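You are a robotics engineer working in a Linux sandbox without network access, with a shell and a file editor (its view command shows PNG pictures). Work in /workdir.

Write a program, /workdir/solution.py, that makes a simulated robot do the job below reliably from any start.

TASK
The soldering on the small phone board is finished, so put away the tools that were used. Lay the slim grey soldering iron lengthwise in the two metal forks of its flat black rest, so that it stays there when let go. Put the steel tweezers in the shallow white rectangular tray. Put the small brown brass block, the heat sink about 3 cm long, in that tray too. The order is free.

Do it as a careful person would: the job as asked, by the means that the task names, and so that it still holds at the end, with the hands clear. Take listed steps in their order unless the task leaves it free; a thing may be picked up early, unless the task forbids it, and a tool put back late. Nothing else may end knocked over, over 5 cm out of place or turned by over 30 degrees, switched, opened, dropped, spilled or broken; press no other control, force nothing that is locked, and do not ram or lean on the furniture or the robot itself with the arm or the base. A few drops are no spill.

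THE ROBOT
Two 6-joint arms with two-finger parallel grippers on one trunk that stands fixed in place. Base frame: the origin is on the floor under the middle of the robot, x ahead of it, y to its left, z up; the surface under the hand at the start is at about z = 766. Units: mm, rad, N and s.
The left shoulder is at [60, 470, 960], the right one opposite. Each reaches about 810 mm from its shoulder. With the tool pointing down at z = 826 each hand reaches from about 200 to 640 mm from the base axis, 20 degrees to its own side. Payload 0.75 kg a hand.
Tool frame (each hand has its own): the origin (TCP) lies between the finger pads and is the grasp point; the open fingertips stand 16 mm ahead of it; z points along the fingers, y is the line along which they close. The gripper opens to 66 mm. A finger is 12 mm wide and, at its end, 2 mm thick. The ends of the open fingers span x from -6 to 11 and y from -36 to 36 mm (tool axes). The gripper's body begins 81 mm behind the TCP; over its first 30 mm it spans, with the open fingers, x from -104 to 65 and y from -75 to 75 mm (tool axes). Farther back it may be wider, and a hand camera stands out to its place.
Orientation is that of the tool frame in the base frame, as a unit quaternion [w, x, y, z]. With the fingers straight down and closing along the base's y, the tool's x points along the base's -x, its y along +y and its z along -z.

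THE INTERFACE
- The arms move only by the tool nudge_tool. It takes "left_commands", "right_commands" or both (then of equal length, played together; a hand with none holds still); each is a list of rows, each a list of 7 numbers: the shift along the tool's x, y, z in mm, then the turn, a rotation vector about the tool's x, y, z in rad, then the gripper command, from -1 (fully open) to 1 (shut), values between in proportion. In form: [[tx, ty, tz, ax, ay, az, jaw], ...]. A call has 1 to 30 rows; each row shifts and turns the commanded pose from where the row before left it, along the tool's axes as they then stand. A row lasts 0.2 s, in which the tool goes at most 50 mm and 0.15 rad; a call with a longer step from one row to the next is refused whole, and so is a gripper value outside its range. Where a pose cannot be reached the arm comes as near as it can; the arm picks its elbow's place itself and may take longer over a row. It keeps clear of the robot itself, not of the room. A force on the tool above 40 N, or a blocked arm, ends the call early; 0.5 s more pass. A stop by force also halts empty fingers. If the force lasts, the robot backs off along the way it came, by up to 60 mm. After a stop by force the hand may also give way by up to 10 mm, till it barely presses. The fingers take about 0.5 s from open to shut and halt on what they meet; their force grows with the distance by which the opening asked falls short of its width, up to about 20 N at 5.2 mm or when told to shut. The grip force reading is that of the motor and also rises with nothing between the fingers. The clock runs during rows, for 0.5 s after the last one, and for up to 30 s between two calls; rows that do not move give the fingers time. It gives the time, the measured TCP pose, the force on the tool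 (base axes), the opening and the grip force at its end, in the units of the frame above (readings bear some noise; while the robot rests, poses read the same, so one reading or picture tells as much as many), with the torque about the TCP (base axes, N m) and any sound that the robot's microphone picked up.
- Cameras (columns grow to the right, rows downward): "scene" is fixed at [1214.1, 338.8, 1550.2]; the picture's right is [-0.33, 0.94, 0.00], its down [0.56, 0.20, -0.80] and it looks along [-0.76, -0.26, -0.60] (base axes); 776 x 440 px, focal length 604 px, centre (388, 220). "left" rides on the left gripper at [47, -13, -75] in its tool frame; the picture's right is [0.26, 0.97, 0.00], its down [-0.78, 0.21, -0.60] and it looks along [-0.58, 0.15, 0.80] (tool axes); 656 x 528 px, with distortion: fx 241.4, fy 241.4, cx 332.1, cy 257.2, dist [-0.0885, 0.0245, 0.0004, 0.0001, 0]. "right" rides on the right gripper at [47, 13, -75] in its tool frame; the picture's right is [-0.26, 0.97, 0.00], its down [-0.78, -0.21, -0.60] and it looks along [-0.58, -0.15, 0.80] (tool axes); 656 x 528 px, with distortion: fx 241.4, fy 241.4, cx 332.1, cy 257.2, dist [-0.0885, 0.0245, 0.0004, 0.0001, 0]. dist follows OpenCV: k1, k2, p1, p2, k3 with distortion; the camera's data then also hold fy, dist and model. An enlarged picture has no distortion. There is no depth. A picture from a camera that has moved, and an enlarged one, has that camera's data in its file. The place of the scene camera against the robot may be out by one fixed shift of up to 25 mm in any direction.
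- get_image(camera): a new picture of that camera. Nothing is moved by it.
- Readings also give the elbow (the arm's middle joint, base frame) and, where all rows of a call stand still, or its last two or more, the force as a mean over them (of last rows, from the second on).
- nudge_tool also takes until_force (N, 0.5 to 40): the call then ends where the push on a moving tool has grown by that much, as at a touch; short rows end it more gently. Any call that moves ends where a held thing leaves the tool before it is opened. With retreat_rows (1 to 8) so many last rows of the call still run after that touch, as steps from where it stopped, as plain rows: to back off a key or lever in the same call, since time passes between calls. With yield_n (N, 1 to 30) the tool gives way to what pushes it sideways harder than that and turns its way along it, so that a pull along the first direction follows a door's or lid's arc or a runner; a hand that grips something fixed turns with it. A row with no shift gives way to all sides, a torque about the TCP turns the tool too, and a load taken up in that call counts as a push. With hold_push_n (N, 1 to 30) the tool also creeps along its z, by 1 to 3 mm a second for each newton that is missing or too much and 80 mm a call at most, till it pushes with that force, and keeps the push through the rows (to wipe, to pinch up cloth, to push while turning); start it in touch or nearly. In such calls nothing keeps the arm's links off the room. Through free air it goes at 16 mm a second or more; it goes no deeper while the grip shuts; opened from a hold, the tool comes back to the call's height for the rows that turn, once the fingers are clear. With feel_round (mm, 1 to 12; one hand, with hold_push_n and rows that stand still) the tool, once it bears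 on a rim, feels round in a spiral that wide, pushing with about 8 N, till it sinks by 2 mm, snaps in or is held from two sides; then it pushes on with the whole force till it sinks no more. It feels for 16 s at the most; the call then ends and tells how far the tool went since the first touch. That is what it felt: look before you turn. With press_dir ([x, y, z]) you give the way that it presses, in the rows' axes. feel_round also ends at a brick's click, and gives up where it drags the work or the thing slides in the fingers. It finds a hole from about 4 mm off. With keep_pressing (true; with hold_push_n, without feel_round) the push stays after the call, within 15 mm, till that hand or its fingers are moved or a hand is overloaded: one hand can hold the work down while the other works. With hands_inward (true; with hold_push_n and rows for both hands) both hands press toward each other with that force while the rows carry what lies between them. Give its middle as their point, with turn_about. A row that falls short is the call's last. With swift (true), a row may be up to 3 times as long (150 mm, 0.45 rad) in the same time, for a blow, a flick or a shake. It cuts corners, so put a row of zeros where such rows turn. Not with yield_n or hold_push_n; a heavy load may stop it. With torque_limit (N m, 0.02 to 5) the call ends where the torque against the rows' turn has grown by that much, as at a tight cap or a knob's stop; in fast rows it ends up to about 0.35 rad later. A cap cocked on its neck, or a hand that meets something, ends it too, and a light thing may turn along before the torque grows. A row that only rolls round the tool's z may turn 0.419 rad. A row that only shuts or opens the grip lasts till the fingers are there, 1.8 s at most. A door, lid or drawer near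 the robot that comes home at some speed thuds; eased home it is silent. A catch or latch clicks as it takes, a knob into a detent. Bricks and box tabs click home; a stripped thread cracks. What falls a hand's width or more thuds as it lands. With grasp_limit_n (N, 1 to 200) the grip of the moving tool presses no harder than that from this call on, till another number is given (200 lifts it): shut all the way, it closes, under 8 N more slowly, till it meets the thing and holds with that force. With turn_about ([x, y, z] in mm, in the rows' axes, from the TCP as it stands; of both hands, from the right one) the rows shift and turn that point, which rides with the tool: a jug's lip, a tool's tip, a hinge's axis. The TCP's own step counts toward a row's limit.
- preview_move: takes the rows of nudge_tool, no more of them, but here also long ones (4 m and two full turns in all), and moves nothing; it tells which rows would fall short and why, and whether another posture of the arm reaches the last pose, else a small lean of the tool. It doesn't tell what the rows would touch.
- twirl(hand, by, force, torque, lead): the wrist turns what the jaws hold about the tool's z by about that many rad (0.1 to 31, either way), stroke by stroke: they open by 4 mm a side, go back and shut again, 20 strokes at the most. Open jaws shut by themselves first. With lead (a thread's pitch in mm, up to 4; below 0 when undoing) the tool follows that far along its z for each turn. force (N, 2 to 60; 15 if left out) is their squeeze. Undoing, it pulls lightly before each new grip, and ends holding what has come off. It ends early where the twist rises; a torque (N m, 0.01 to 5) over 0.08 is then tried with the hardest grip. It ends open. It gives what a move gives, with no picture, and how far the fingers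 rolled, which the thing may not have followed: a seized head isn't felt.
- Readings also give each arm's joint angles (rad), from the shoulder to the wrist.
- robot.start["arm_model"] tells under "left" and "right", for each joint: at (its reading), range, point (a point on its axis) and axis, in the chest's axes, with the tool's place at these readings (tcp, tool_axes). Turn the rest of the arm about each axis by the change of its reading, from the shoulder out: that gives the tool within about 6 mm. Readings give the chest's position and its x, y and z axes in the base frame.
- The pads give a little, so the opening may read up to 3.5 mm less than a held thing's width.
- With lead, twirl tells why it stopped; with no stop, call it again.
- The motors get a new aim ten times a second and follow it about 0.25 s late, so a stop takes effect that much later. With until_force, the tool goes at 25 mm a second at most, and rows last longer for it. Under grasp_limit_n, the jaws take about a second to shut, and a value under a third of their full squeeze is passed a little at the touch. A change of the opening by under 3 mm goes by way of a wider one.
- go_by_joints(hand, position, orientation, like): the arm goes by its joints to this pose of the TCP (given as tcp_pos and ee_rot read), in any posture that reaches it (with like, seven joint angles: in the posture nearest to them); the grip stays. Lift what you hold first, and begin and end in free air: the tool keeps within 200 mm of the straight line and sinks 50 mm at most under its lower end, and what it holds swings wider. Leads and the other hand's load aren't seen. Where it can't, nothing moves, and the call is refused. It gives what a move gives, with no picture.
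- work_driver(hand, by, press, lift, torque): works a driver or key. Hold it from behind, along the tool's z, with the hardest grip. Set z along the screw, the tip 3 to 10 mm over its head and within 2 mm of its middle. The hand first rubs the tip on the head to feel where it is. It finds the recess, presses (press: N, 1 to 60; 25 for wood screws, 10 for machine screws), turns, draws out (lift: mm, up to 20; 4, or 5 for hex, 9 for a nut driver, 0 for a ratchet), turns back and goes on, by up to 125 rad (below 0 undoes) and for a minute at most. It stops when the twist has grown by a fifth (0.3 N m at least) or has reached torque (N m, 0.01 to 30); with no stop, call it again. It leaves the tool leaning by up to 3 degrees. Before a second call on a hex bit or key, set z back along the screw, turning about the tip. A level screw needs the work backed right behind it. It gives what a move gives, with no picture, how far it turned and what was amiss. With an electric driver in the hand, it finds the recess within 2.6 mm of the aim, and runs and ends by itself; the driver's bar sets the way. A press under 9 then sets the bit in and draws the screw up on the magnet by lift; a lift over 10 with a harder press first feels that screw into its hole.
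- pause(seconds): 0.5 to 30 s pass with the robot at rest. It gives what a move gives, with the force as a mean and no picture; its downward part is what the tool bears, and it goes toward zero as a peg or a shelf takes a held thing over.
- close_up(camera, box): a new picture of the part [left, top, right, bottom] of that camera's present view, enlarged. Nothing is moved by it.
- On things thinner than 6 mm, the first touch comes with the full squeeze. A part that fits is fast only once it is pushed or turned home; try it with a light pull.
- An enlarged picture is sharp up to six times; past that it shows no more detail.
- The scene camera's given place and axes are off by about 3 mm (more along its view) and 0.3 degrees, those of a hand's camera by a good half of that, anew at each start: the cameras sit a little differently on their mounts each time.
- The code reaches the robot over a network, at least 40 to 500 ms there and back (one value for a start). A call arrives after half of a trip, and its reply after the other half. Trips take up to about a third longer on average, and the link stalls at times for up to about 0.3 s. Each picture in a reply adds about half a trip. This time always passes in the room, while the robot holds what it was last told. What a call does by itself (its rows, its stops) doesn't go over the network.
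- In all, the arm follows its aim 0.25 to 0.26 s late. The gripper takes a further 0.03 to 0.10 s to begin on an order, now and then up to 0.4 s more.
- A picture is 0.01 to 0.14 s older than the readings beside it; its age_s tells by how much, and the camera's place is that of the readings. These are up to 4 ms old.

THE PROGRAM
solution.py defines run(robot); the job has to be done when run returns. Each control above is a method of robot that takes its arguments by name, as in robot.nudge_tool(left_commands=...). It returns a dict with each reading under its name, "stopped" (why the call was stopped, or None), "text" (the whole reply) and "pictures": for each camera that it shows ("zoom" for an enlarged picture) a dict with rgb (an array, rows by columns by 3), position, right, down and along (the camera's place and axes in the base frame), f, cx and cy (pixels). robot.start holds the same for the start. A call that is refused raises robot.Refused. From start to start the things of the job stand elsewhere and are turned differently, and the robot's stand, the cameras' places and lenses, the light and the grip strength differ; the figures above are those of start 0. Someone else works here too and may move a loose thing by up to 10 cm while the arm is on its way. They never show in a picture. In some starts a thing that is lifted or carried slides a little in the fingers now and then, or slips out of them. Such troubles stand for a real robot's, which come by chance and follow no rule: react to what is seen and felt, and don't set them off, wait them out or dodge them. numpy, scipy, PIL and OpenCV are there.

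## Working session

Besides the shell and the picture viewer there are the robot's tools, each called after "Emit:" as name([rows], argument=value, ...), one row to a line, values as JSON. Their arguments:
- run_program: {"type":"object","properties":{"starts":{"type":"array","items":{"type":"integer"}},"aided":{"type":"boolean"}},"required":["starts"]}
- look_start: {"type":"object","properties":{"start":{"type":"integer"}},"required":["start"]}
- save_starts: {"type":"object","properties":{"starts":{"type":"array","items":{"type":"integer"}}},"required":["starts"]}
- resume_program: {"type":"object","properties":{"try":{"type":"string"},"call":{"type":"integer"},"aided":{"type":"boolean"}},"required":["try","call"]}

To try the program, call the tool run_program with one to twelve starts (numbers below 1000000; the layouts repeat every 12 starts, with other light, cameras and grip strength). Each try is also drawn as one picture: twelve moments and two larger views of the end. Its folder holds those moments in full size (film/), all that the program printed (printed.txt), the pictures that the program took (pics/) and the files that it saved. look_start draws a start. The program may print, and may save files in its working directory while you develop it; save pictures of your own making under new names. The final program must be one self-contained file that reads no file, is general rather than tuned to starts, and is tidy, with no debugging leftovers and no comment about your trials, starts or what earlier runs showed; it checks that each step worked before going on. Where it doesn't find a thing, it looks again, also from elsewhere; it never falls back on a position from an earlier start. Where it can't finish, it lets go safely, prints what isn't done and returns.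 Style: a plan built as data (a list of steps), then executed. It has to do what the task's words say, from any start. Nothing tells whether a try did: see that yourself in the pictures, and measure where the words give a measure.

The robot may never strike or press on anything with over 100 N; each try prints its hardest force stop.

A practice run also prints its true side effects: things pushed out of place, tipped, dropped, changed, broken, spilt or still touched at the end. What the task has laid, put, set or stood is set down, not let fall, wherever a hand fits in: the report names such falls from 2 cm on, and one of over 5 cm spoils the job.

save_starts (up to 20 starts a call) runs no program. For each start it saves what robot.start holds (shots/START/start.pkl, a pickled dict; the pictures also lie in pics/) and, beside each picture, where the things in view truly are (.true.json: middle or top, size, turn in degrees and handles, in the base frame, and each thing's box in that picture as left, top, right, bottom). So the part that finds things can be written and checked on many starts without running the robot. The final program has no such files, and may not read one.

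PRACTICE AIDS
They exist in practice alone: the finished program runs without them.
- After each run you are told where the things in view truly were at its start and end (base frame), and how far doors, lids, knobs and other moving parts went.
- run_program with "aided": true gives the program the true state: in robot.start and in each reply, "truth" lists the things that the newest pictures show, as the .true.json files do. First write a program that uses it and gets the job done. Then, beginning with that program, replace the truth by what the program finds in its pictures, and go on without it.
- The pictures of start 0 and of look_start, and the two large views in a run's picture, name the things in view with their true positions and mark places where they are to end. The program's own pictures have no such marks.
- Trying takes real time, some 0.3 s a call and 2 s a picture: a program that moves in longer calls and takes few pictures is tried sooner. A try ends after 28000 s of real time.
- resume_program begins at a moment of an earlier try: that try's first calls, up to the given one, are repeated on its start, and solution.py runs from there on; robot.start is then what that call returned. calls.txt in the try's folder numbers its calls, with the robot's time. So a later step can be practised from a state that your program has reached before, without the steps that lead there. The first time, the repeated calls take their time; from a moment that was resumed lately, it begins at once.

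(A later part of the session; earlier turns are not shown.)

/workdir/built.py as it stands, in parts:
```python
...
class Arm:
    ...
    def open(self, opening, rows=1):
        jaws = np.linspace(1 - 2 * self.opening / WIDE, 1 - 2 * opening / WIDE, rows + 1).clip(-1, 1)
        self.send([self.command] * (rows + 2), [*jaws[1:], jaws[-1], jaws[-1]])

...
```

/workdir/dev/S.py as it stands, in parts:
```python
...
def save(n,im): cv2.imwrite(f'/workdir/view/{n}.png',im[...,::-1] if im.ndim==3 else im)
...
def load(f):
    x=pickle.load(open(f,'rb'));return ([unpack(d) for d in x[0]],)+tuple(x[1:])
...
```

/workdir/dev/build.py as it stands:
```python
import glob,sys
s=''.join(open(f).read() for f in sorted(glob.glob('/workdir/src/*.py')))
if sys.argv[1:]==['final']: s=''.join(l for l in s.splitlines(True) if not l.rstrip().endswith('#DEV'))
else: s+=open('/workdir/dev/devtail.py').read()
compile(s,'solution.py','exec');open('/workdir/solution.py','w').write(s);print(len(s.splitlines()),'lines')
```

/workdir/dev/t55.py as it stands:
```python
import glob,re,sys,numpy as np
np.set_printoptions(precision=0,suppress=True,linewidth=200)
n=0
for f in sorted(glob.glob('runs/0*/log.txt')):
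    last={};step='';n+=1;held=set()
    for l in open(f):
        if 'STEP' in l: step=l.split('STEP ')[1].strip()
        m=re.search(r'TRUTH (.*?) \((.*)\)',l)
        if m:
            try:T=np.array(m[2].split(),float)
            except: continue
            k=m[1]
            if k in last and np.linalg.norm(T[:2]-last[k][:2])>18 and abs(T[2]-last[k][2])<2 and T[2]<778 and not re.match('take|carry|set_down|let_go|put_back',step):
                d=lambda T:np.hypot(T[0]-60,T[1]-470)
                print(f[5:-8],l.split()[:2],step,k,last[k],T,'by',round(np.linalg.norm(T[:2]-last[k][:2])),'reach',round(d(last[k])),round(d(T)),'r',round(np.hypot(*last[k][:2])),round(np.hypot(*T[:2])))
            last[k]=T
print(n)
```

```bash
cd /workdir; python3 dev/t54.py 24; python3 dev/t55.py | tail -4; grep -h "inspect heat" runs/024*/log.txt | sed 's/([-0-9 ]*) //' | cut -c1-150
```

```text
024_start108  w 17.5 cost 13.599 rel yaw     0 lean  30 span 567 err [ 0.4 -0.   0. ] moved [ 1.  1.  0. -1.] 16.1 [-0.1  0.  -0.3  0.   0.2  1.2]
024_start110  w 24.5 cost 11.832 rel yaw   -90 lean  30 span 546 err [-0.2  0.4 -0.1] moved [ 1. -1.  1.  1.] 23.5 [-0.8 -0.1 -0.5 -0.1 -3.6 -1.2]
024_start111  w 25. cost 19.44  rel yaw   -90 lean  30 span 591 err [ 0.2 -0.4 -0.6] moved [0. 0. 0. 1.] 23.8 [-0.7 -0.  -0.   0.  -0.3 -0.7]
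024_start112  w 18.5 cost 14.567 rel yaw  -180 lean  30 span 548 err [0.6 0.2 0.2] moved [0. 0. 0. 1.] 17.1 [-0.2  0.1 -0.2  0.   0.2  1.8]
024_start114  w 25. cost 35.711 rel yaw    96 lean  40 span 586 err [-0.  -0.4 -0.4] moved [-1.  0.  0.  3.] 24.4 [-0.3  0.  -0.1  0.  -0.1  1.7]
024_start117  w 25. cost 17.166 rel yaw    90 lean  30 span 569 err [-0.5  0.1  0.4] moved [1. 1. 0. 0.] 23.8 [ 0.6  0.   0.3 -0.   1.1 -0.6]
024_start118  w 25. cost 14.061 rel yaw    90 lean  30 span 549 err [ 0.1  0.2 -0.1] moved [0. 0. 0. 0.] 23.7 [ 0.5  0.  -0.3  0.   1.3 -0.5]
024_start119  w 17.5 cost 12.377 rel yaw  -180 lean  11 span 586 err [ 0.5  0.1 -0.4] moved [-1.  2.  0.  4.] 16.3 [ 0.2 -0.   0.1  0.  -0.4 -0.9]
023_start100 ['26', '78s']  brass heat sink [592. 126. 774. 161.] [615.  80. 774. 165.] by 51 reach 634 678 r 605 620
024_start110 ['109', '270s'] approach heat sink brass heat sink [607.  95. 774.  35.] [611. 130. 774.  46.] by 35 reach 663 647 r 614 625
024_start111 ['109', '290s'] approach heat sink brass heat sink [610.  57. 774.  82.] [617. 105. 774.  86.] by 49 reach 688 666 r 613 626
62
117 296s inspect heat sink 0.73 [-0.13  0.01 -0.28  0.    0.23  1.22] [592.16  86.9  787.52] opening 16.1
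122 310s inspect heat sink 0.64 [-0.16  0.05  0.28  0.    0.5  -0.1 ] [466.88 250.21 811.22] opening 16.1
128 322s inspect heat sink 0.66 [ 0.04  0.02  0.46  0.    0.68 -0.07] [465.14 249.93 787.86] opening 16.1
133 332s inspect heat sink 0.58 [0.11 0.02 0.24 0.   0.63 0.85] [461.98 251.14 774.91] opening 16.1
158 382s inspect heat sink 0.62 [-0.75 -0.06 -0.49 -0.15 -3.58 -1.23] [602.8  137.96 789.11] opening 23.5
163 393s inspect heat sink 0.58 [ 0.23 -0.03 -0.4  -0.   -0.08  0.61] [468.04 199.23 809.35] opening 23.5
168 402s inspect heat sink 0.59 [ 0.12 -0.   -0.3  -0.    0.16 -0.58] [471.15 197.91 790.5 ] opening 23.5
171 408s inspect heat sink 0.54 [ 1.3  -0.01 -0.22 -0.   -0.47 -0.6 ] [469.41 199.53 779.14] opening 23.4
161 419s inspect heat sink 0.6 [-0.72 -0.01 -0.02  0.   -0.33 -0.67] [591.27 100.59 787.57] opening 23.8
166 432s inspect heat sink 0.65 [-0.14  0.03 -0.02  0.    0.23 -0.27] [454.59 132.85 811.08] opening 23.8
171 443s inspect heat sink 0.66 [ 1.28 -0.04 -0.29  0.03  6.99  0.23] [454.03 131.88 789.13] opening 23.8
176 456s inspect heat sink 0.77 [-1.6   0.42  1.14 -0.12 -6.22 -1.31] [456.6  132.43 778.34] opening 23.8
122 297s inspect heat sink 0.57 [-0.19  0.06 -0.21  0.    0.18  1.75] [590.43 115.41 786.44] opening 17.1
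128 316s inspect heat sink 0.69 [-2.31  0.24  4.03 -0.01 -4.1  -1.26] [471.11 242.64 805.43] opening 17.1
131 322s inspect heat sink 0.64 [ 0.01  0.02  0.03 -0.   -0.16 -0.02] [470.72 238.44 788.32] opening 17.1
135 329s inspect heat sink 0.67 [-0.07  0.01  0.04  0.   -0.28 -0.41] [469.39 239.03 777.81] opening 17.1
133 282s inspect heat sink 0.59 [-0.3   0.04 -0.14  0.01 -0.11  1.73] [663.63 133.65 786.93] opening 24.4
138 298s inspect heat sink 0.62 [-0.1   0.02  0.3   0.    0.53  1.73] [510.94 256.11 810.24] opening 24.4
144 309s inspect heat sink 0.6 [-0.17  0.02 -0.38  0.    0.5  -0.15] [512.18 255.51 788.04] opening 24.4
149 318s inspect heat sink 0.6 [ 0.5  -0.01  0.29  0.   -0.55  0.08] [511.94 256.26 776.11] opening 24.1
120 290s inspect heat sink 0.65 [ 0.64  0.01  0.32 -0.    1.07 -0.56] [574.49 111.96 786.8 ] opening 23.8
125 302s inspect heat sink 0.65 [-1.24  0.12  0.92  0.13 -9.9   1.68] [450.65 186.83 808.77] opening 23.8
130 314s inspect heat sink 0.64 [ 0.35  0.01 -0.18  0.    0.42 -0.58] [450.16 186.47 788.96] opening 23.8
133 320s inspect heat sink 0.6 [-0.3  -0.01  0.38  0.01  1.25  0.32] [451.42 187.29 778.91] opening 23.8
124 252s inspect heat sink 0.55 [ 0.52  0.03 -0.3   0.    1.26 -0.53] [528.34  77.36 787.45] opening 23.7
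129 263s inspect heat sink 0.61 [ 0.16  0.24 -0.29  0.07  6.32 -1.75] [459.68 210.59 808.46] opening 23.7
133 270s inspect heat sink 0.59 [ 0.04 -0.   -0.21 -0.   -0.8   0.31] [460.05 207.83 789.79] opening 23.7
138 279s inspect heat sink 0.55 [-0.1   0.02  0.58  0.   -1.02  0.89] [458.29 209.44 777.4 ] opening 23.7
127 280s inspect heat sink 0.59 [ 0.2  -0.    0.09  0.   -0.4  -0.88] [586.54 169.18 784.87] opening 16.3
131 287s inspect heat sink 0.58 [-0.05  0.01 -0.06  0.    0.11 -0.22] [515.17 224.44 808.57] opening 16.3
135 293s inspect heat sink 0.56 [ 0.01  0.01 -0.06  0.    0.15 -0.03] [516.22 224.69 790.86] opening 16.3
138 298s inspect heat sink 0.51 [-0.02  0.    0.01 -0.    0.09 -0.26] [515.9  224.89 780.49] opening 16.3
```

View /workdir/runs/024_start114/film.png

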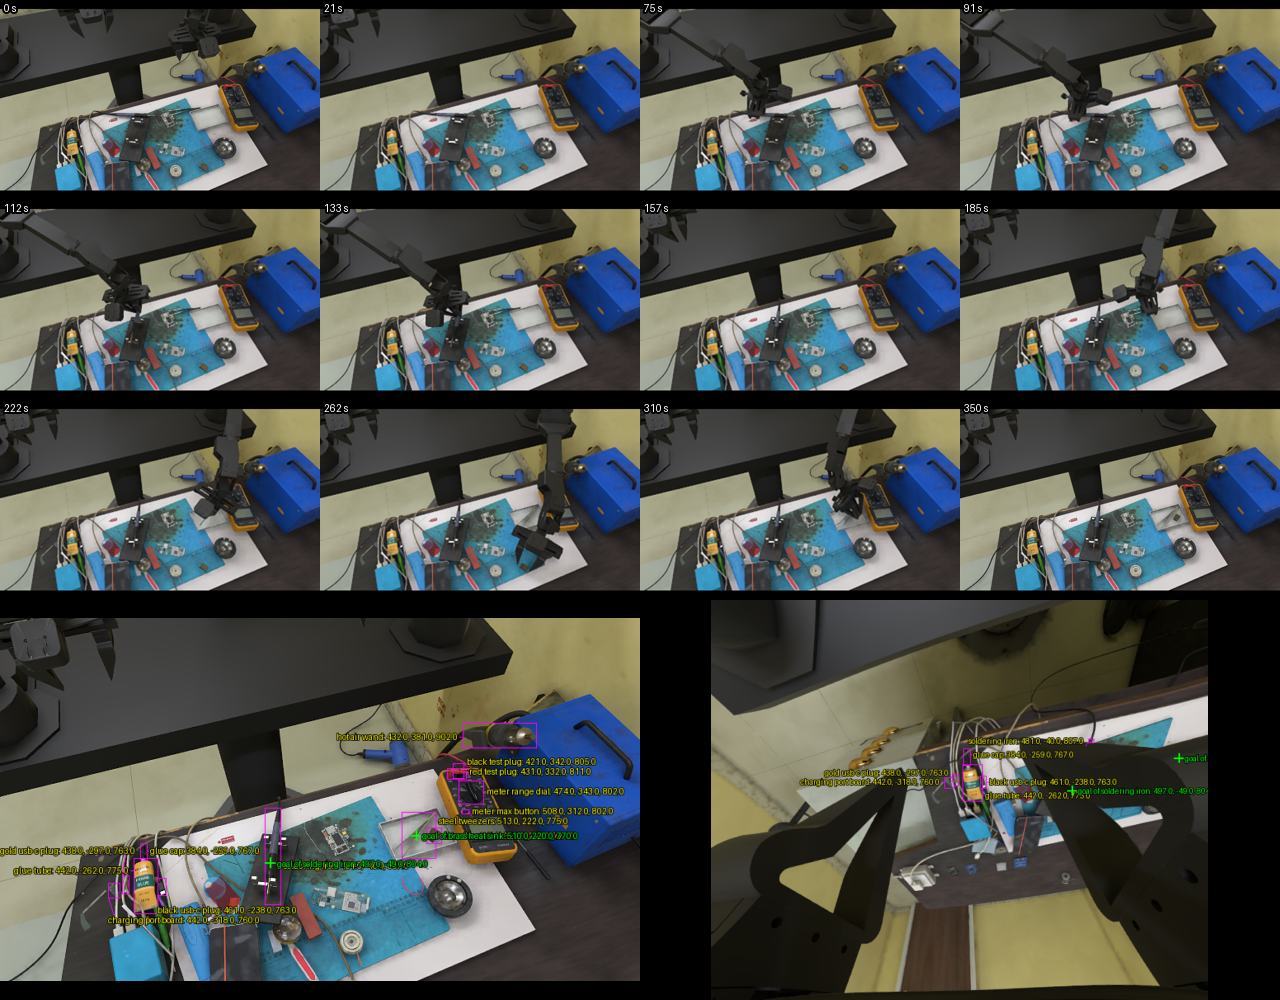

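```bash
cd /workdir; python3 - <<'EOF'
import json,glob
f=glob.glob('/workdir/shots/0/pics/*scene.true.json')[0]
d=json.load(open(f))
for t in d:
    if any(k in t['name'] for k in ('iron rest','soldering iron','tray','heat','steel tw')): print(t)
EOF
cat src/20_view.py src/40_find.py
```

```text
# ---------------------------------------------------------------- pictures

class View:
    """A picture with its camera's model and pose."""

    def __init__(self, picture):
        self.develop(picture)
        u, _, v = np.linalg.svd(np.array([picture["right"], picture["down"], picture["along"]], float).T)
        self.pose = Pose(np.array(picture["position"], float), u @ v)
        pixels = cv2.blur(self.rgb, (3, 3))[::3, ::3].reshape(-1, 3) + 1.0
        low, high = pixels.min(1), pixels.max(1)
        greys = np.vstack([pixels[(low > 30) & (low > 0.72 * high) & (high < 235)], np.ones(3)])
        self.white = np.percentile(low, 98) * np.median(greys / greys.mean(1, keepdims=True), 0)

    def develop(self, picture):
        self.rgb = np.ascontiguousarray(picture["rgb"], np.uint8)
        self.focal = np.array([picture["f"], picture.get("fy", picture["f"])], float)
        self.centre = np.array([picture["cx"], picture["cy"]], float) - 0.5
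        self.dist = np.array(picture.get("dist", np.zeros(5)), float)
        self.clear = np.zeros(self.rgb.shape[:2], np.uint8)
        self.clear[3:-3, 3:-3] = 1

    def project(self, points):
        d = (points - self.pose.p) @ self.pose.R
        depth = np.maximum(d[..., 2], 1e-3)
        x, y = np.clip(d[..., 0] / depth, -9, 9), np.clip(d[..., 1] / depth, -9, 9)
        if self.dist.any():
            k1, k2, p1, p2, k3 = self.dist
            r = np.minimum(x * x + y * y, 9)
            x, y = x * k + 2 * p1 * x * y + p2 * (r + 2 * x * x), y * k + p1 * (r + 2 * y * y) + 2 * p2 * x * y
        return np.stack([x, y], -1) * self.focal + self.centre

    def sample(self, image, points):
        """The image's values at a rows-by-columns array of points, and which of them can be seen."""
        at = self.project(points).astype(np.float32)
        return (cv2.remap(image, at, None, cv2.INTER_LINEAR, borderMode=cv2.BORDER_REPLICATE),
                cv2.remap(self.clear, at, None, cv2.INTER_NEAREST) > 0)

    def sees(self, points):
        return self.sample(self.clear, points[None])[1][0]

    def hide(self, points):
        """Leave out the part of the picture that these points enclose."""
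        cv2.fillConvexPoly(self.clear, cv2.convexHull(self.project(points).round().astype(np.int32)), 0)

    def pixel(self, points):
        """About how large a pixel is at these points."""
        return norm(points - self.pose.p) / self.focal[0]

    @cached_property
    def slopes(self):
        tones = cv2.GaussianBlur(np.log(self.rgb.astype(np.float32) + 25), (0, 0), 0.6)
        return [cv2.Sobel(tones, -1, *order, scale=1 / 8) for order in ((1, 0), (0, 1))]

    def probe(self, points, directions, reach):
        """Look across each edge: how strong the edges within reach are, how far off, and which way that is."""
        across = np.cross(directions, unit(points - self.pose.p))
        usable = norm(across) > 0.3
        across = unit(across)
        reach = np.maximum(reach, 0.8 * self.pixel(points))
        offsets = np.linspace(-3, 3, 25)
        line = points[:, None] + across[:, None] * (reach[:, None] * offsets)[..., None]
        (dx, seen), (dy, _) = (self.sample(slope, line) for slope in self.slopes)
        tx, ty = unit(self.project(points + 0.5 * directions) - self.project(points)).T[:, :, None, None]
        strength = np.maximum(norm(dx * ty - dy * tx) - 1.5 * norm(dx * tx + dy * ty), 0)
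        crest = strength / (cv2.dilate(strength, np.ones((1, 9))) + 1e-6)
        answer = strength ** 2 / (strength ** 2 + 0.03 ** 2) * crest ** 6 * np.exp(-offsets ** 2 / 2) * seen
        offset = (answer ** 2 @ offsets) / ((answer ** 2).sum(1) + 1e-9) * reach
        return answer.max(1), offset, across, usable & seen[:, len(offsets) // 2]


class CloseUp(View):
    """An enlarged part of a view, whose pose and white it shares."""

    pose = property(lambda self: self.whole.pose)

    def __init__(self, picture, whole):
        self.develop(picture)
        self.whole, self.white = whole, whole.white


def overhead(views, step, z):
    """The views of one camera as a white-balanced picture of the plane at height z, and its valid part."""
    grid = bench_grid(step, z)
    picture, valid = np.zeros(grid.shape, np.float32), np.zeros(grid.shape[:2], bool)
    for view in views:
        blur = 0.4 * step * view.focal[0] / norm(view.pose.p - grid.mean((0, 1)))
        part, seen = view.sample(cv2.GaussianBlur(view.rgb, (0, 0), blur), grid)
        picture[seen] = part[seen] / view.white
        valid |= seen
    return picture, valid


def grey(picture):
    return np.log(picture.astype(np.float32) @ np.float32([0.2, 0.45, 0.35]) + 0.1)


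Sighting = namedtuple("Sighting", "view marks rays spreads")


class Bench:
    """A map of landmarks: patches of the scene camera's view, whose heights the hand cameras settle."""

    STEP, HALF = 0.5, 14

    def __init__(self, tiles):
        picture, valid = overhead(tiles, self.STEP, MAT)
        self.blurred = [cv2.GaussianBlur(grey(picture), (0, 0), blur) for blur in (0.7, 1.4, 2.4)]
        inner = cv2.erode(valid.astype(np.uint8), np.ones((41, 41)), borderValue=0)
        corner = cv2.cornerMinEigenVal(self.blurred[1], 17) * inner
        self.cells = np.argwhere((corner == cv2.dilate(corner, np.ones((15, 15)))) & (corner > 8e-6))
        self.marks = bench_grid(self.STEP, MAT)[tuple(self.cells.T)]
        red, green, blue = cv2.split(cv2.GaussianBlur(picture, (0, 0), 2))
        teal = cv2.blur(np.float32((green > 1.1 * red) & (blue > 0.95 * red)), (29, 29))[tuple(self.cells.T)]
        self.relief = np.where(teal > 0.9, 0.2, 60.0)       # the variance of a landmark's height above the mat
        self.unsure = self.relief + 0.5
        self.scene = tiles[0].whole
        self.middle = self.marks.mean(0)

    def match(self, view, reach):
        """Find the landmarks within reach of where the view's pose puts them."""
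        span = int(reach / self.STEP)
        side = np.arange(-self.HALF - span, self.HALF + span + 1) * self.STEP
        window = np.stack(np.broadcast_arrays(side[:, None], side, 0), -1)
        image = cv2.GaussianBlur(grey(view.rgb / view.white), (0, 0), 0.6)
        steep = unit(view.pose.p - self.marks)[:, 2]
        found = []
        for k in np.flatnonzero(view.sees(self.marks) & (steep > 0.42)):
            pixel = view.pixel(self.marks[k])
            i, j = self.cells[k] - self.HALF
            patch = self.blurred[np.searchsorted([0.6, 1.2], pixel)][i:, j:][:2 * self.HALF + 1, :2 * self.HALF + 1]
            fit = cv2.matchTemplate(view.sample(image, self.marks[k] + window)[0], patch, cv2.TM_CCOEFF_NORMED)
            a, b = np.unravel_index(fit.argmax(), fit.shape)
            if fit[a, b] < 0.78 or min(a, b) == 0 or max(a, b) == 2 * span:
                continue
            c = fit[a - 1:a + 2, b - 1:b + 2].astype(float)
            skew = (c[2, 0] + c[0, 2] - c[0, 0] - c[2, 2]) / 4
            bend = np.array([[2 * c[1, 1] - c[0, 1] - c[2, 1], skew], [skew, 2 * c[1, 1] - c[1, 0] - c[1, 2]]])
            if np.linalg.det(bend) <= 1e-7:
                continue
            slack = np.linalg.inv(bend)
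            peak = np.clip(slack @ [c[2, 1] - c[0, 1], c[1, 2] - c[1, 0]] / 2, -1, 1)
            spot = self.marks[k] + np.r_[peak + (a - span, b - span), 0] * self.STEP
            spread = 0.01 * (1.03 - c[1, 1]) * slack + (0.25 * pixel / steep[k]) ** 2 * np.eye(2)
            found.append((k, unit(view.pose.inverse()(spot)), spread))
        return Sighting(view, *map(np.array, zip(*found))) if len(found) >= 12 else None

    def locate(self, view, doubt):
        """Correct the view's pose, which may be out by doubt. Gives the pose's covariance, or None."""
        guess = view.pose
        for reach in (doubt, 7, 4) if doubt > 7 else (7, 4):
            seen = self.match(view, reach)
            if seen and reach > 7:
                core = cv2.solvePnPRansac(
                    self.marks[seen.marks], seen.rays[:, :2] / seen.rays[:, 2:], np.eye(3), None,
                    iterationsCount=5000, reprojectionError=0.014, confidence=0.9999, flags=cv2.SOLVEPNP_AP3P)[3]
                if core is not None and len(core) >= 10:
                    self.adjust([Sighting(view, *(part[core[:, 0]] for part in seen[1:]))], (50, 20, 10, 6))
            if seen:
                covariance, agreeing = self.adjust([seen], (8, 6, 4, 3, 3, 2, 2, 2, 2))
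            change = view.pose - guess
            if not seen or norm(change[:3]) > 10 + 1.5 * doubt or norm(change[3:]) > 0.05 + 0.005 * doubt:
                view.pose = guess
                return None
        if agreeing < max(14, 0.6 * len(seen.marks), 0.08 * view.sees(self.marks).sum()):
            view.pose = guess
            return None
        return covariance

    def settle(self, views):
        """Refine the map and the poses of these located views together."""
        for reach in (12, 5):
            sightings = [seen for seen in (self.match(view, reach) for view in views) if seen]
            self.adjust(sightings, (8, 6, 4, 3, 2, 2, 2, 2), remap=True)

    def adjust(self, sightings, tolerances, remap=False):
        """Robust bundle adjustment of the views' poses, the landmarks' heights and the scene camera's tilt."""
        count = len(self.marks)
        size = count + 2 + 6 * len(sightings)
        for tolerance in tolerances:
            sight = self.marks - self.scene.pose.p
            slide = sight / sight[:, 2:]
            swing = np.stack([np.cross(axis, self.marks - self.middle) for axis in (EX, EY)], -1)
            swing = (swing - slide[:, :, None] * swing[:, 2:])[:, :2]
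            blocks, errors = [], []
            for i, (view, k, rays, spread) in enumerate(sightings):
                ray = rays @ view.pose.R.T
                ray /= ray[:, 2:]
                arm = ray * (self.marks[k, 2:] - view.pose.p[2])
                motion = np.stack([np.broadcast_to(a, arm.shape) for a in np.eye(3)]
                                  + [np.cross(a, arm) for a in np.eye(3)], -1)
                slope = np.concatenate([(ray - slide[k])[:, :2, None], -swing[k],
                                        (motion - ray[:, :, None] * motion[:, 2:])[:, :2]], -1)
                if not remap:
                    spread = spread + self.unsure[k, None, None] * slope[:, :, :1] * slope[:, None, :, 0]
                weights = np.linalg.inv(np.linalg.cholesky(spread))
                error = (weights @ (self.marks[k] - view.pose.p - arm)[:, :2, None])[..., 0]
                trust = 1 / np.sqrt(1 + (norm(error) / tolerance) ** 2)
                columns = np.c_[k, np.tile(count + np.r_[0:2, 2 + 6 * i:8 + 6 * i], (len(k), 1))].repeat(2, 0)
                values = (weights @ slope * trust[:, None, None]).ravel()
                blocks.append(sparse.csr_matrix((values, columns.ravel(), np.arange(2 * len(k) + 1) * 9),
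                                                (2 * len(k), size)))
                errors.append((error * trust[:, None]).ravel())
            system = sparse.vstack(blocks).tocsc()[:, 0 if remap else -6:]
            normal, pull = (system.T @ system).toarray(), system.T @ np.concatenate(errors)
            if remap:
                height = self.marks[:, 2] - MAT
                flatness = 3 / (self.relief + height ** 2)
                normal[np.diag_indices(count + 2)] += np.r_[flatness, 1e5, 1e5]
                pull[:count] -= flatness * height
            step = np.linalg.solve(normal + 1e-6 * np.eye(len(pull)), pull)
            for seen, change in zip(sightings, step[-6 * len(sightings):].reshape(-1, 6)):
                seen.view.pose = seen.view.pose.moved(change)
            if remap:
                self.unsure = 4 / np.diag(normal)[:count]
                tilt = np.r_[step[count:count + 2], 0]
                self.scene.pose = self.scene.pose.swung(self.middle, tilt)
                sight = sight @ turn(tilt).T
                drop = self.marks[:, 2] + step[:count] - self.scene.pose.p[2]
                self.marks = self.scene.pose.p + sight * (drop / sight[:, 2])[:, None]
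        return 9 * np.linalg.inv(normal[-6:, -6:]), int((norm(error) < 3).sum())

    def rescale(self, factor):
        """Scale the map about its middle. Gives the function that does the same to a pose."""
        def scaled(pose):
            return Pose(self.middle + (pose.p - self.middle) * factor, pose.R)

        self.marks = self.middle + (self.marks - self.middle) * factor
        self.scene.pose = scaled(self.scene.pose)
        return scaled


# ---------------------------------------------------------------- finding things in pictures

# support: the share, from 0 to 1, of the shape's visible edges that the views show.
# evidence: the edges shown less those missed, which is fairer between poses that leave different parts in view.
Fit = namedtuple("Fit", "pose support evidence scale")


def fit(shape, pose, views, freedom, reach=3.0, axes=None, screens=(), stretch=1e-6):
    """Fit a shape to the views' edges.

    freedom: how far it is expected to stray along and about the axes, which are its own unless given.
    screens: things, as kind and pose, that may hide it.  stretch: how far its scale may stray.
    """
    def outline(view):
        points, directions = shape(pose.inverse()(view.pose.p))
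        shown = view.sees(pose(points))
        for kind, place in screens:
            shown &= ~hidden(place.inverse()(pose(points) + UP), place.inverse()(view.pose.p), kind.boxes[1:])
        return view, points[shown], directions[shown]

    first, scale = pose, 1.0
    frame = np.eye(7)
    frame[:3, :3] = frame[3:6, 3:6] = pose.R if axes is None else axes
    stiffness = frame / np.r_[freedom, stretch] ** 2 @ frame.T
    for turn_number, width in enumerate(np.r_[np.geomspace(reach, 0.5, 12), 0.5, 0.5]):
        if turn_number % 7 == 0:
            outlines = sorted((found for found in map(outline, views) if len(found[1]) > 8),
                              key=lambda found: found[0].pixel(pose.p) / len(found[1]))[:6]
        normal, pull = stiffness, stiffness @ np.r_[first - pose, 1 - scale]
        answers = [np.zeros(10)]
        for view, points, directions in outlines:
            points = pose(points * scale)
            answer, offset, across, usable = view.probe(points, directions @ pose.R.T, width)
            arm = points - pose.p
            slope = np.c_[across, np.cross(arm, across), (arm * across).sum(1)]
            weight = answer * usable / (width ** 2 + view.pixel(points) ** 2) / 3
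            normal, pull = normal + slope.T * weight @ slope, pull + slope.T @ (weight * offset)
            answers.append(answer[usable])
        step = np.linalg.solve(normal, pull)
        pose, scale = pose.moved(step), scale + step[6]
    answers = np.concatenate(answers)
    return Fit(pose, answers.mean(), (answers - 0.3).sum(), scale)


def best(fits, margin=0.0):
    """The first of the fits, unless another has more evidence by the margin."""
    first, *others = fits
    return max([first] + others, key=lambda found: found.evidence + margin * (found is first))


def colouring(kind, pose, views):
    """How well, from 0 to 1, the views show the thing's colours at this pose."""
    shares = []
    for paint, points in kind.paints:
        samples = [(view.sample(view.rgb, pose(points)[None]), view.white) for view in views]
        likeness = np.concatenate([paint.likeness(tone(rgb[seen] / white)) for (rgb, seen), white in samples])
        shares.append(likeness.sum() / (len(likeness) + 1))
    return np.mean(shares)


class TopView:
    """What one camera shows of the bench, laid out from above: its colours, and its edges by direction."""

    HEIGHT, CELL, DIRECTIONS, MARGIN = MAT + 9, 2, 12, 56

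    def __init__(self, views):
        picture, valid = overhead(views, 1.0, self.HEIGHT)
        valid = cv2.erode(valid.astype(np.uint8), np.ones((5, 5)))
        self.eye, self.tones = views[0].pose.p, tone(picture[::self.CELL, ::self.CELL])
        dx, dy = (cv2.Sobel(np.log(picture + 0.12), -1, *order, scale=1 / 8) for order in ((0, 1), (1, 0)))
        self.edges = []
        for angle in np.arange(self.DIRECTIONS) * np.pi / self.DIRECTIONS:
            c, s = float(np.cos(angle)), float(np.sin(angle))
            strength = np.maximum(norm(dx * s - dy * c) - 1.5 * norm(dx * c + dy * s), 0) * valid
            edge = cv2.dilate(strength ** 2 / (strength ** 2 + 0.04 ** 2), np.ones((3, 3)))
            edge -= 0.7 * cv2.blur(edge, (21, 21))
            self.edges.append(np.pad(edge[::self.CELL, ::self.CELL], self.MARGIN))

    def candidates(self, kind, stance, count):
        """The likeliest poses of a thing, each with its score."""
        rows, columns = self.tones.shape[:2]

        def mean(layers, points):
            cells = (points[:, :2] / self.CELL).round().astype(int) + self.MARGIN
            return sum(layer[i:i + rows, j:j + columns] for layer, (i, j) in zip(layers, cells)) / len(cells)

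        points, directions = kind.shape(stance.inverse()(1e4 * UP))
        some = slice(None, None, 1 + len(points) // 90)
        colours = [(np.pad(paint.likeness(self.tones).astype(np.float32), self.MARGIN), spots)
                   for paint, spots in kind.paints]
        top, yaws = np.zeros((rows, columns), np.float32), np.zeros((rows, columns))
        for yaw in np.arange(0, 2 * np.pi, 2.5 / kind.radius):
            rotation = turn(yaw * UP) @ stance.R
            bins = (bearing(rotation @ directions[some].T) * self.DIRECTIONS / np.pi).round().astype(int)
            outline = mean([self.edges[k % self.DIRECTIONS] for k in bins], points[some] @ rotation.T)
            colour = sum(mean([layer] * len(spots), spots @ rotation.T) for layer, spots in colours) / len(colours)
            score = (outline + 0.1) * (colour + 0.3)
            yaws[score > top], top = yaw, np.maximum(top, score)
        peaks = np.argwhere(top >= np.maximum(cv2.dilate(top, np.ones((9, 9))), 0.03))
        peaks = sorted(map(tuple, peaks), key=lambda cell: -top[cell])[:count]
        rise = (MAT + stance(points)[:, 2].mean() - self.HEIGHT) / (self.eye[2] - self.HEIGHT)
        spots = [np.multiply(cell, self.CELL) + AREA[::2] for cell in peaks]
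        return [(top[cell], level(*(spot + rise * (self.eye[:2] - spot)), MAT, yaws[cell]) @ stance)
                for cell, spot in zip(peaks, spots)]


def refit(kind, pose, views, screens=(), reach=4.0):
    freedom = (9, 9, 6, 1e-3 if kind.rolls else 0.08, 0.1, 0.15)
    return fit(kind.shape, pose, views, freedom, reach, screens=screens)


def drawn(kind, pose, eye, lengths):
    """The pose that looks the same from the eye, with the thing's two ends nearer to it by so much."""
    ends = pose(np.outer((-kind.radius, kind.radius), EX))
    ends += unit(eye - ends) * np.reshape(lengths, (-1, 1))
    return Pose(ends.mean(0), turn(np.cross(pose.R[:, 0], unit(ends[1] - ends[0]))) @ pose.R)


def polish(kind, found, views, screens=()):
    """Try the poses that a fit is easily mistaken for: end for end, shifted lengthwise, and at other depths."""
    def better(poses):
        return best([found] + [refit(kind, pose, views, screens, 3.0) for pose in poses])

    found = better(found.pose @ level(x * kind.radius, 0, 0, np.pi) for x in (-0.3, 0, 0.3))
    eyes = sorted((view.pose.p for view in views), key=lambda eye: norm(eye - found.pose.p))
    for eye, share in ((eyes[0], 0.1), (eyes[-1], 0.22), (eyes[-1], 0.1), (eyes[0], 0.22)):
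        found = better(pose @ level(x * kind.radius, 0, 0) for pose in (found.pose, found.pose.levelled())
                       for x in (-0.12, -0.04, 0.04, 0.12))
        found = better(drawn(kind, found.pose, eye, lengths * share * kind.radius)
                       for lengths in lattice((-1, 0, 1), (-1, 0, 1)))
        if found.support > kind.sure + 0.03:
            break
    return found


def detect(kind, tops, views, screens=(), last=None, slack=0.14):
    """Search the whole bench for a thing, favouring where it was last seen, or the middle. Gives its pose, or None."""
    def nearness(pose):
        if last:
            return np.interp(norm(pose.p - last.p), (150, 400), (1.0, 0.78))
        return np.interp(norm(pose.p[:2] - np.reshape(AREA, (2, 2)).mean(1)), (240, 380), (1.0, 0.8))

    def worth(found):
        """The support, less for wrong colours, edges of other things, coarse pictures, and lying under the mat."""
        points = found.pose(kind.points)
        borrowed = sum((gaps(place.inverse()(points), other.boxes[1:]) < 3).mean() for other, place in screens)
        pixel = min((view.pixel(found.pose.p) for view in views if view.sees(points).mean() > 0.5), default=3)
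        factors = np.array([0.4 + colouring(kind, found.pose, views), 1.15 - 0.7 * borrowed, 1.3 - pixel / 3,
                            1.25 + (np.quantile(points[:, 2], 0.3) - MAT) / 25])
        return found.support * factors.clip(0, 1).prod() * nearness(found.pose)

    def guesses():
        batches = []
        for stance in kind.stances:
            options = [(score * nearness(pose), pose, top.eye) for top in tops
                       for score, pose in top.candidates(kind, stance, 6)]
            options.sort(key=lambda option: -option[0])
            batches.append(options[:8])
            for batch in (options[:8], options[8:20]):
                yield [pose for _, pose, _ in batch]
        for length, batch in product((10, -8, 23, 36), batches):
            yield [drawn(kind, pose, eye, length) for _, pose, eye in batch]

    most, chosen = 0.0, None
    for poses in filter(None, chain([last and [last]], guesses())):
        found = max((refit(kind, pose, views, screens) for pose in poses), key=worth)
        LOG("  rough", kind.name, worth(found), found.pose)  #DEV
        if worth(found) > max(0.3, most - 0.08):
            found = polish(kind, found, views, screens)
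        if worth(found) > most:
            most, chosen = worth(found), found.pose
        if most > kind.sure:
            break
    LOG("detect", kind.name, most, chosen)  #DEV
    return chosen if most > kind.sure - slack else None

Traceback (most recent call last):
  File "<stdin>", line 5, in <module>
  File "<stdin>", line 5, in <genexpr>
TypeError: string indices must be integers, not 'str'
```

```bash
cd /workdir; grep -n "STEP check sold" -A8 runs/024_start114/log.txt | cut -c1-160; ls runs/024_start114/pics | sed -n 1,200p | tr '\n' ' ' | cut -c1-1500
```

```text
110:63 143s STEP check soldering iron
111-64 143s   locate right [446.6 -28.9 854.5] ([ 0.27  0.18  0.13 -0.13 -0.02 -0.07] [1.01 0.94 0.64])
112-65 143s confirm iron rest 0.6 [ 0.06  0.03  0.19 -0.06 -0.07 -0.01] [502.35 -48.45 786.97]
113-65 143s confirm soldering iron 0.71 [-0.05  2.26 -0.81 -0.89 -0.39  6.19] [473.8  -33.73 807.03]
114-65 143s check True [-29.99   1.65  23.08]@6.5,[ 0.14 15.65]
115-65 143s STEP choose_grasp tweezers
116-65 143s grasp left ((0 0 0) [0. 1. 0.] 11. 2. 0. [0. 0. 0.]) 6.184 [447.96 152.81 788.13] yaw -98 z [-0. -0. -1.] span 516 q [-0.7   0.97  1.1   0.03  1.07 
117-65 143s STEP approach tweezers
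118-66 156s   stroke right 17 [ 1 -1  1 -1  1 -1] [ 2.2 26.5 -8.6  2.6  1.9 -1.2] miss [ 1.84  3.8  -5.47]
000_left.json 000_left.png 000_right.json 000_right.png 000_scene.json 000_scene.png 005_zoom.json 005_zoom.png 006_zoom.json 006_zoom.png 007_zoom.json 007_zoom.png 008_zoom.json 008_zoom.png 009_zoom.json 009_zoom.png 010_zoom.json 010_zoom.png 013_left.json 013_left.png 014_zoom.json 014_zoom.png 016_left.json 016_left.png 017_zoom.json 017_zoom.png 021_right.json 021_right.png 022_zoom.json 022_zoom.png 025_right.json 025_right.png 026_zoom.json 026_zoom.png 032_right.json 032_right.png 033_zoom.json 033_zoom.png 037_right.json 037_right.png 038_zoom.json 038_zoom.png 045_right.json 045_right.png 046_zoom.json 046_zoom.png 053_right.json 053_right.png 054_zoom.json 054_zoom.png 060_right.json 060_right.png 061_zoom.json 061_zoom.png 066_right.json 066_right.png 067_zoom.json 067_zoom.png 071_right.json 071_right.png 072_zoom.json 072_zoom.png 080_right.json 080_right.png 081_zoom.json 081_zoom.png 090_left.json 090_left.png 091_zoom.json 091_zoom.png 096_left.json 096_left.png 097_zoom.json 097_zoom.png 103_left.json 103_left.png 104_zoom.json 104_zoom.png 112_left.json 112_left.png 113_zoom.json 113_zoom.png 117_left.json 117_left.png 118_zoom.json 118_zoom.png 122_left.json 122_left.png 123_zoom.json 123_zoom.png 126_left.json 126_left.png 127_zoom.json 127_zoom.png 134_left.json 134_left.png 135_zoom.json 135_zoom.png 142_left.json 142_left.png 143_zoom.json 143_zoom.png 145_left.json 145_left.png 146_zoom.json 146_zoom.png 149_left.json 149_left.png 150_zoom.json 150_
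```

```bash
cd /workdir; python3 -c "
from PIL import Image
a=Image.open('runs/024_start114/pics/080_right.png');b=Image.open('runs/024_start114/pics/081_zoom.png')
W=Image.new('RGB',(a.width+b.width,max(a.height,b.height)));W.paste(a,(0,0));W.paste(b,(a.width,0));W.save('/tmp/a.png')
import json
d=json.load(open('shots/0/pics/'+[f for f in __import__('os').listdir('shots/0/pics') if 'scene.true' in f][0]))
for k,v in d.items():
    if isinstance(v,list):
        for t in v:
            if isinstance(t,dict) and any(k in t['name'] for k in ('iron rest','soldering iron','tray','heat','steel tw')): print(t)
    else: print(k,str(v)[:300])
"
```

```text
time_s 0.0
{'name': 'soldering iron', 'centre': [362.0, -36.0, 776.0], 'size': [18.0, 191.0, 17.0], 'yaw': -27.0, 'tilt': 27, 'foot_top_z': [759.0, 793.0], 'box': [319, 228, 387, 268]}
{'name': 'iron rest', 'top': [446.0, -51.0, 803.0], 'size': [200.0, 22.0], 'yaw': 150.0}
{'name': 'steel tweezers', 'centre': [411.0, 149.0, 775.0], 'size': [12.0, 120.0, 10.0], 'yaw': 173.0, 'tilt': 0, 'foot_top_z': [769.0, 780.0], 'box': [404, 277, 467, 294]}
{'name': 'parts tray', 'top': [460.0, 220.0, 770.0], 'size': [110.0, 70.0], 'yaw': -92.0}
{'name': 'brass heat sink', 'centre': [596.0, 89.0, 774.0], 'size': [27.0, 21.0, 9.0], 'yaw': -32.0, 'tilt': 0, 'foot_top_z': [770.0, 779.0], 'box': [360, 343, 377, 360]}
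{'name': 'iron rest', 'centre': [457.0, -57.0, 801.0], 'size': [70.0, 170.0, 43.0], 'yaw': -119.0, 'tilt': 7, 'foot_top_z': [769.0, 833.0], 'box': [271, 242, 368, 301]}
```

View /tmp/a.png

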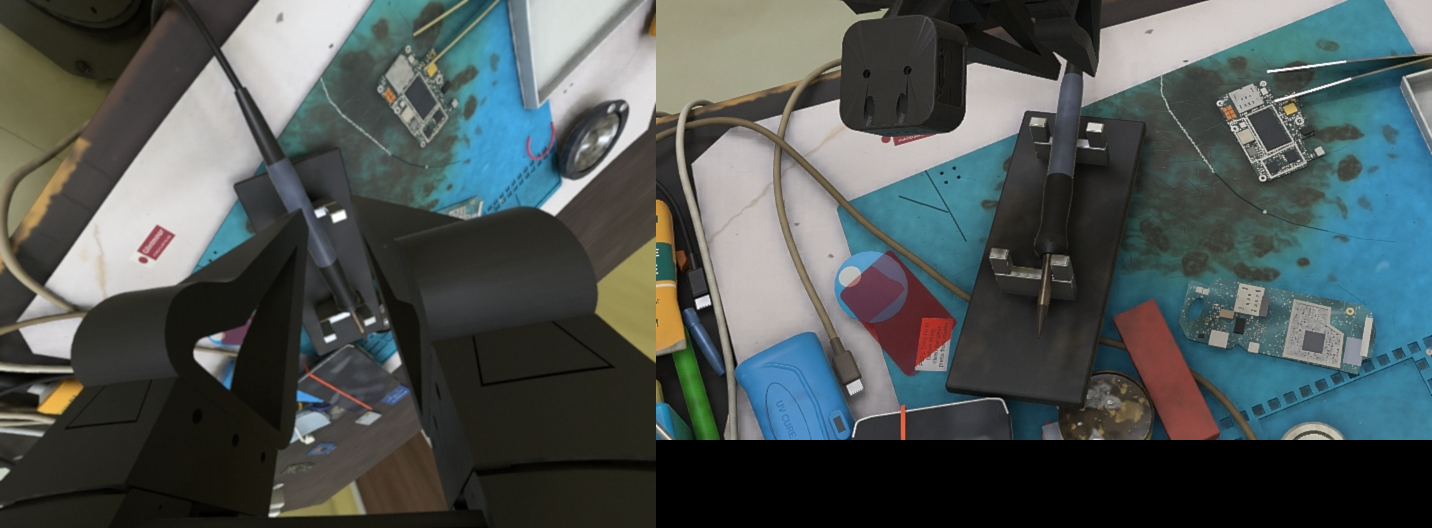

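```bash
cd /workdir; python3 dev/build.py final; grep -n -i -E "LOG\(|SHOW\(|SAVE\(|#DEV|truth|open\(['\"]" solution.py | grep -v np.log; python3 -m pyflakes solution.py 2>&1 | head; awk 'length>120' solution.py | wc -l; cp solution.py dev/final_a.py
```

```text
1458 lines
python3.13: No module named pyflakes
0
```

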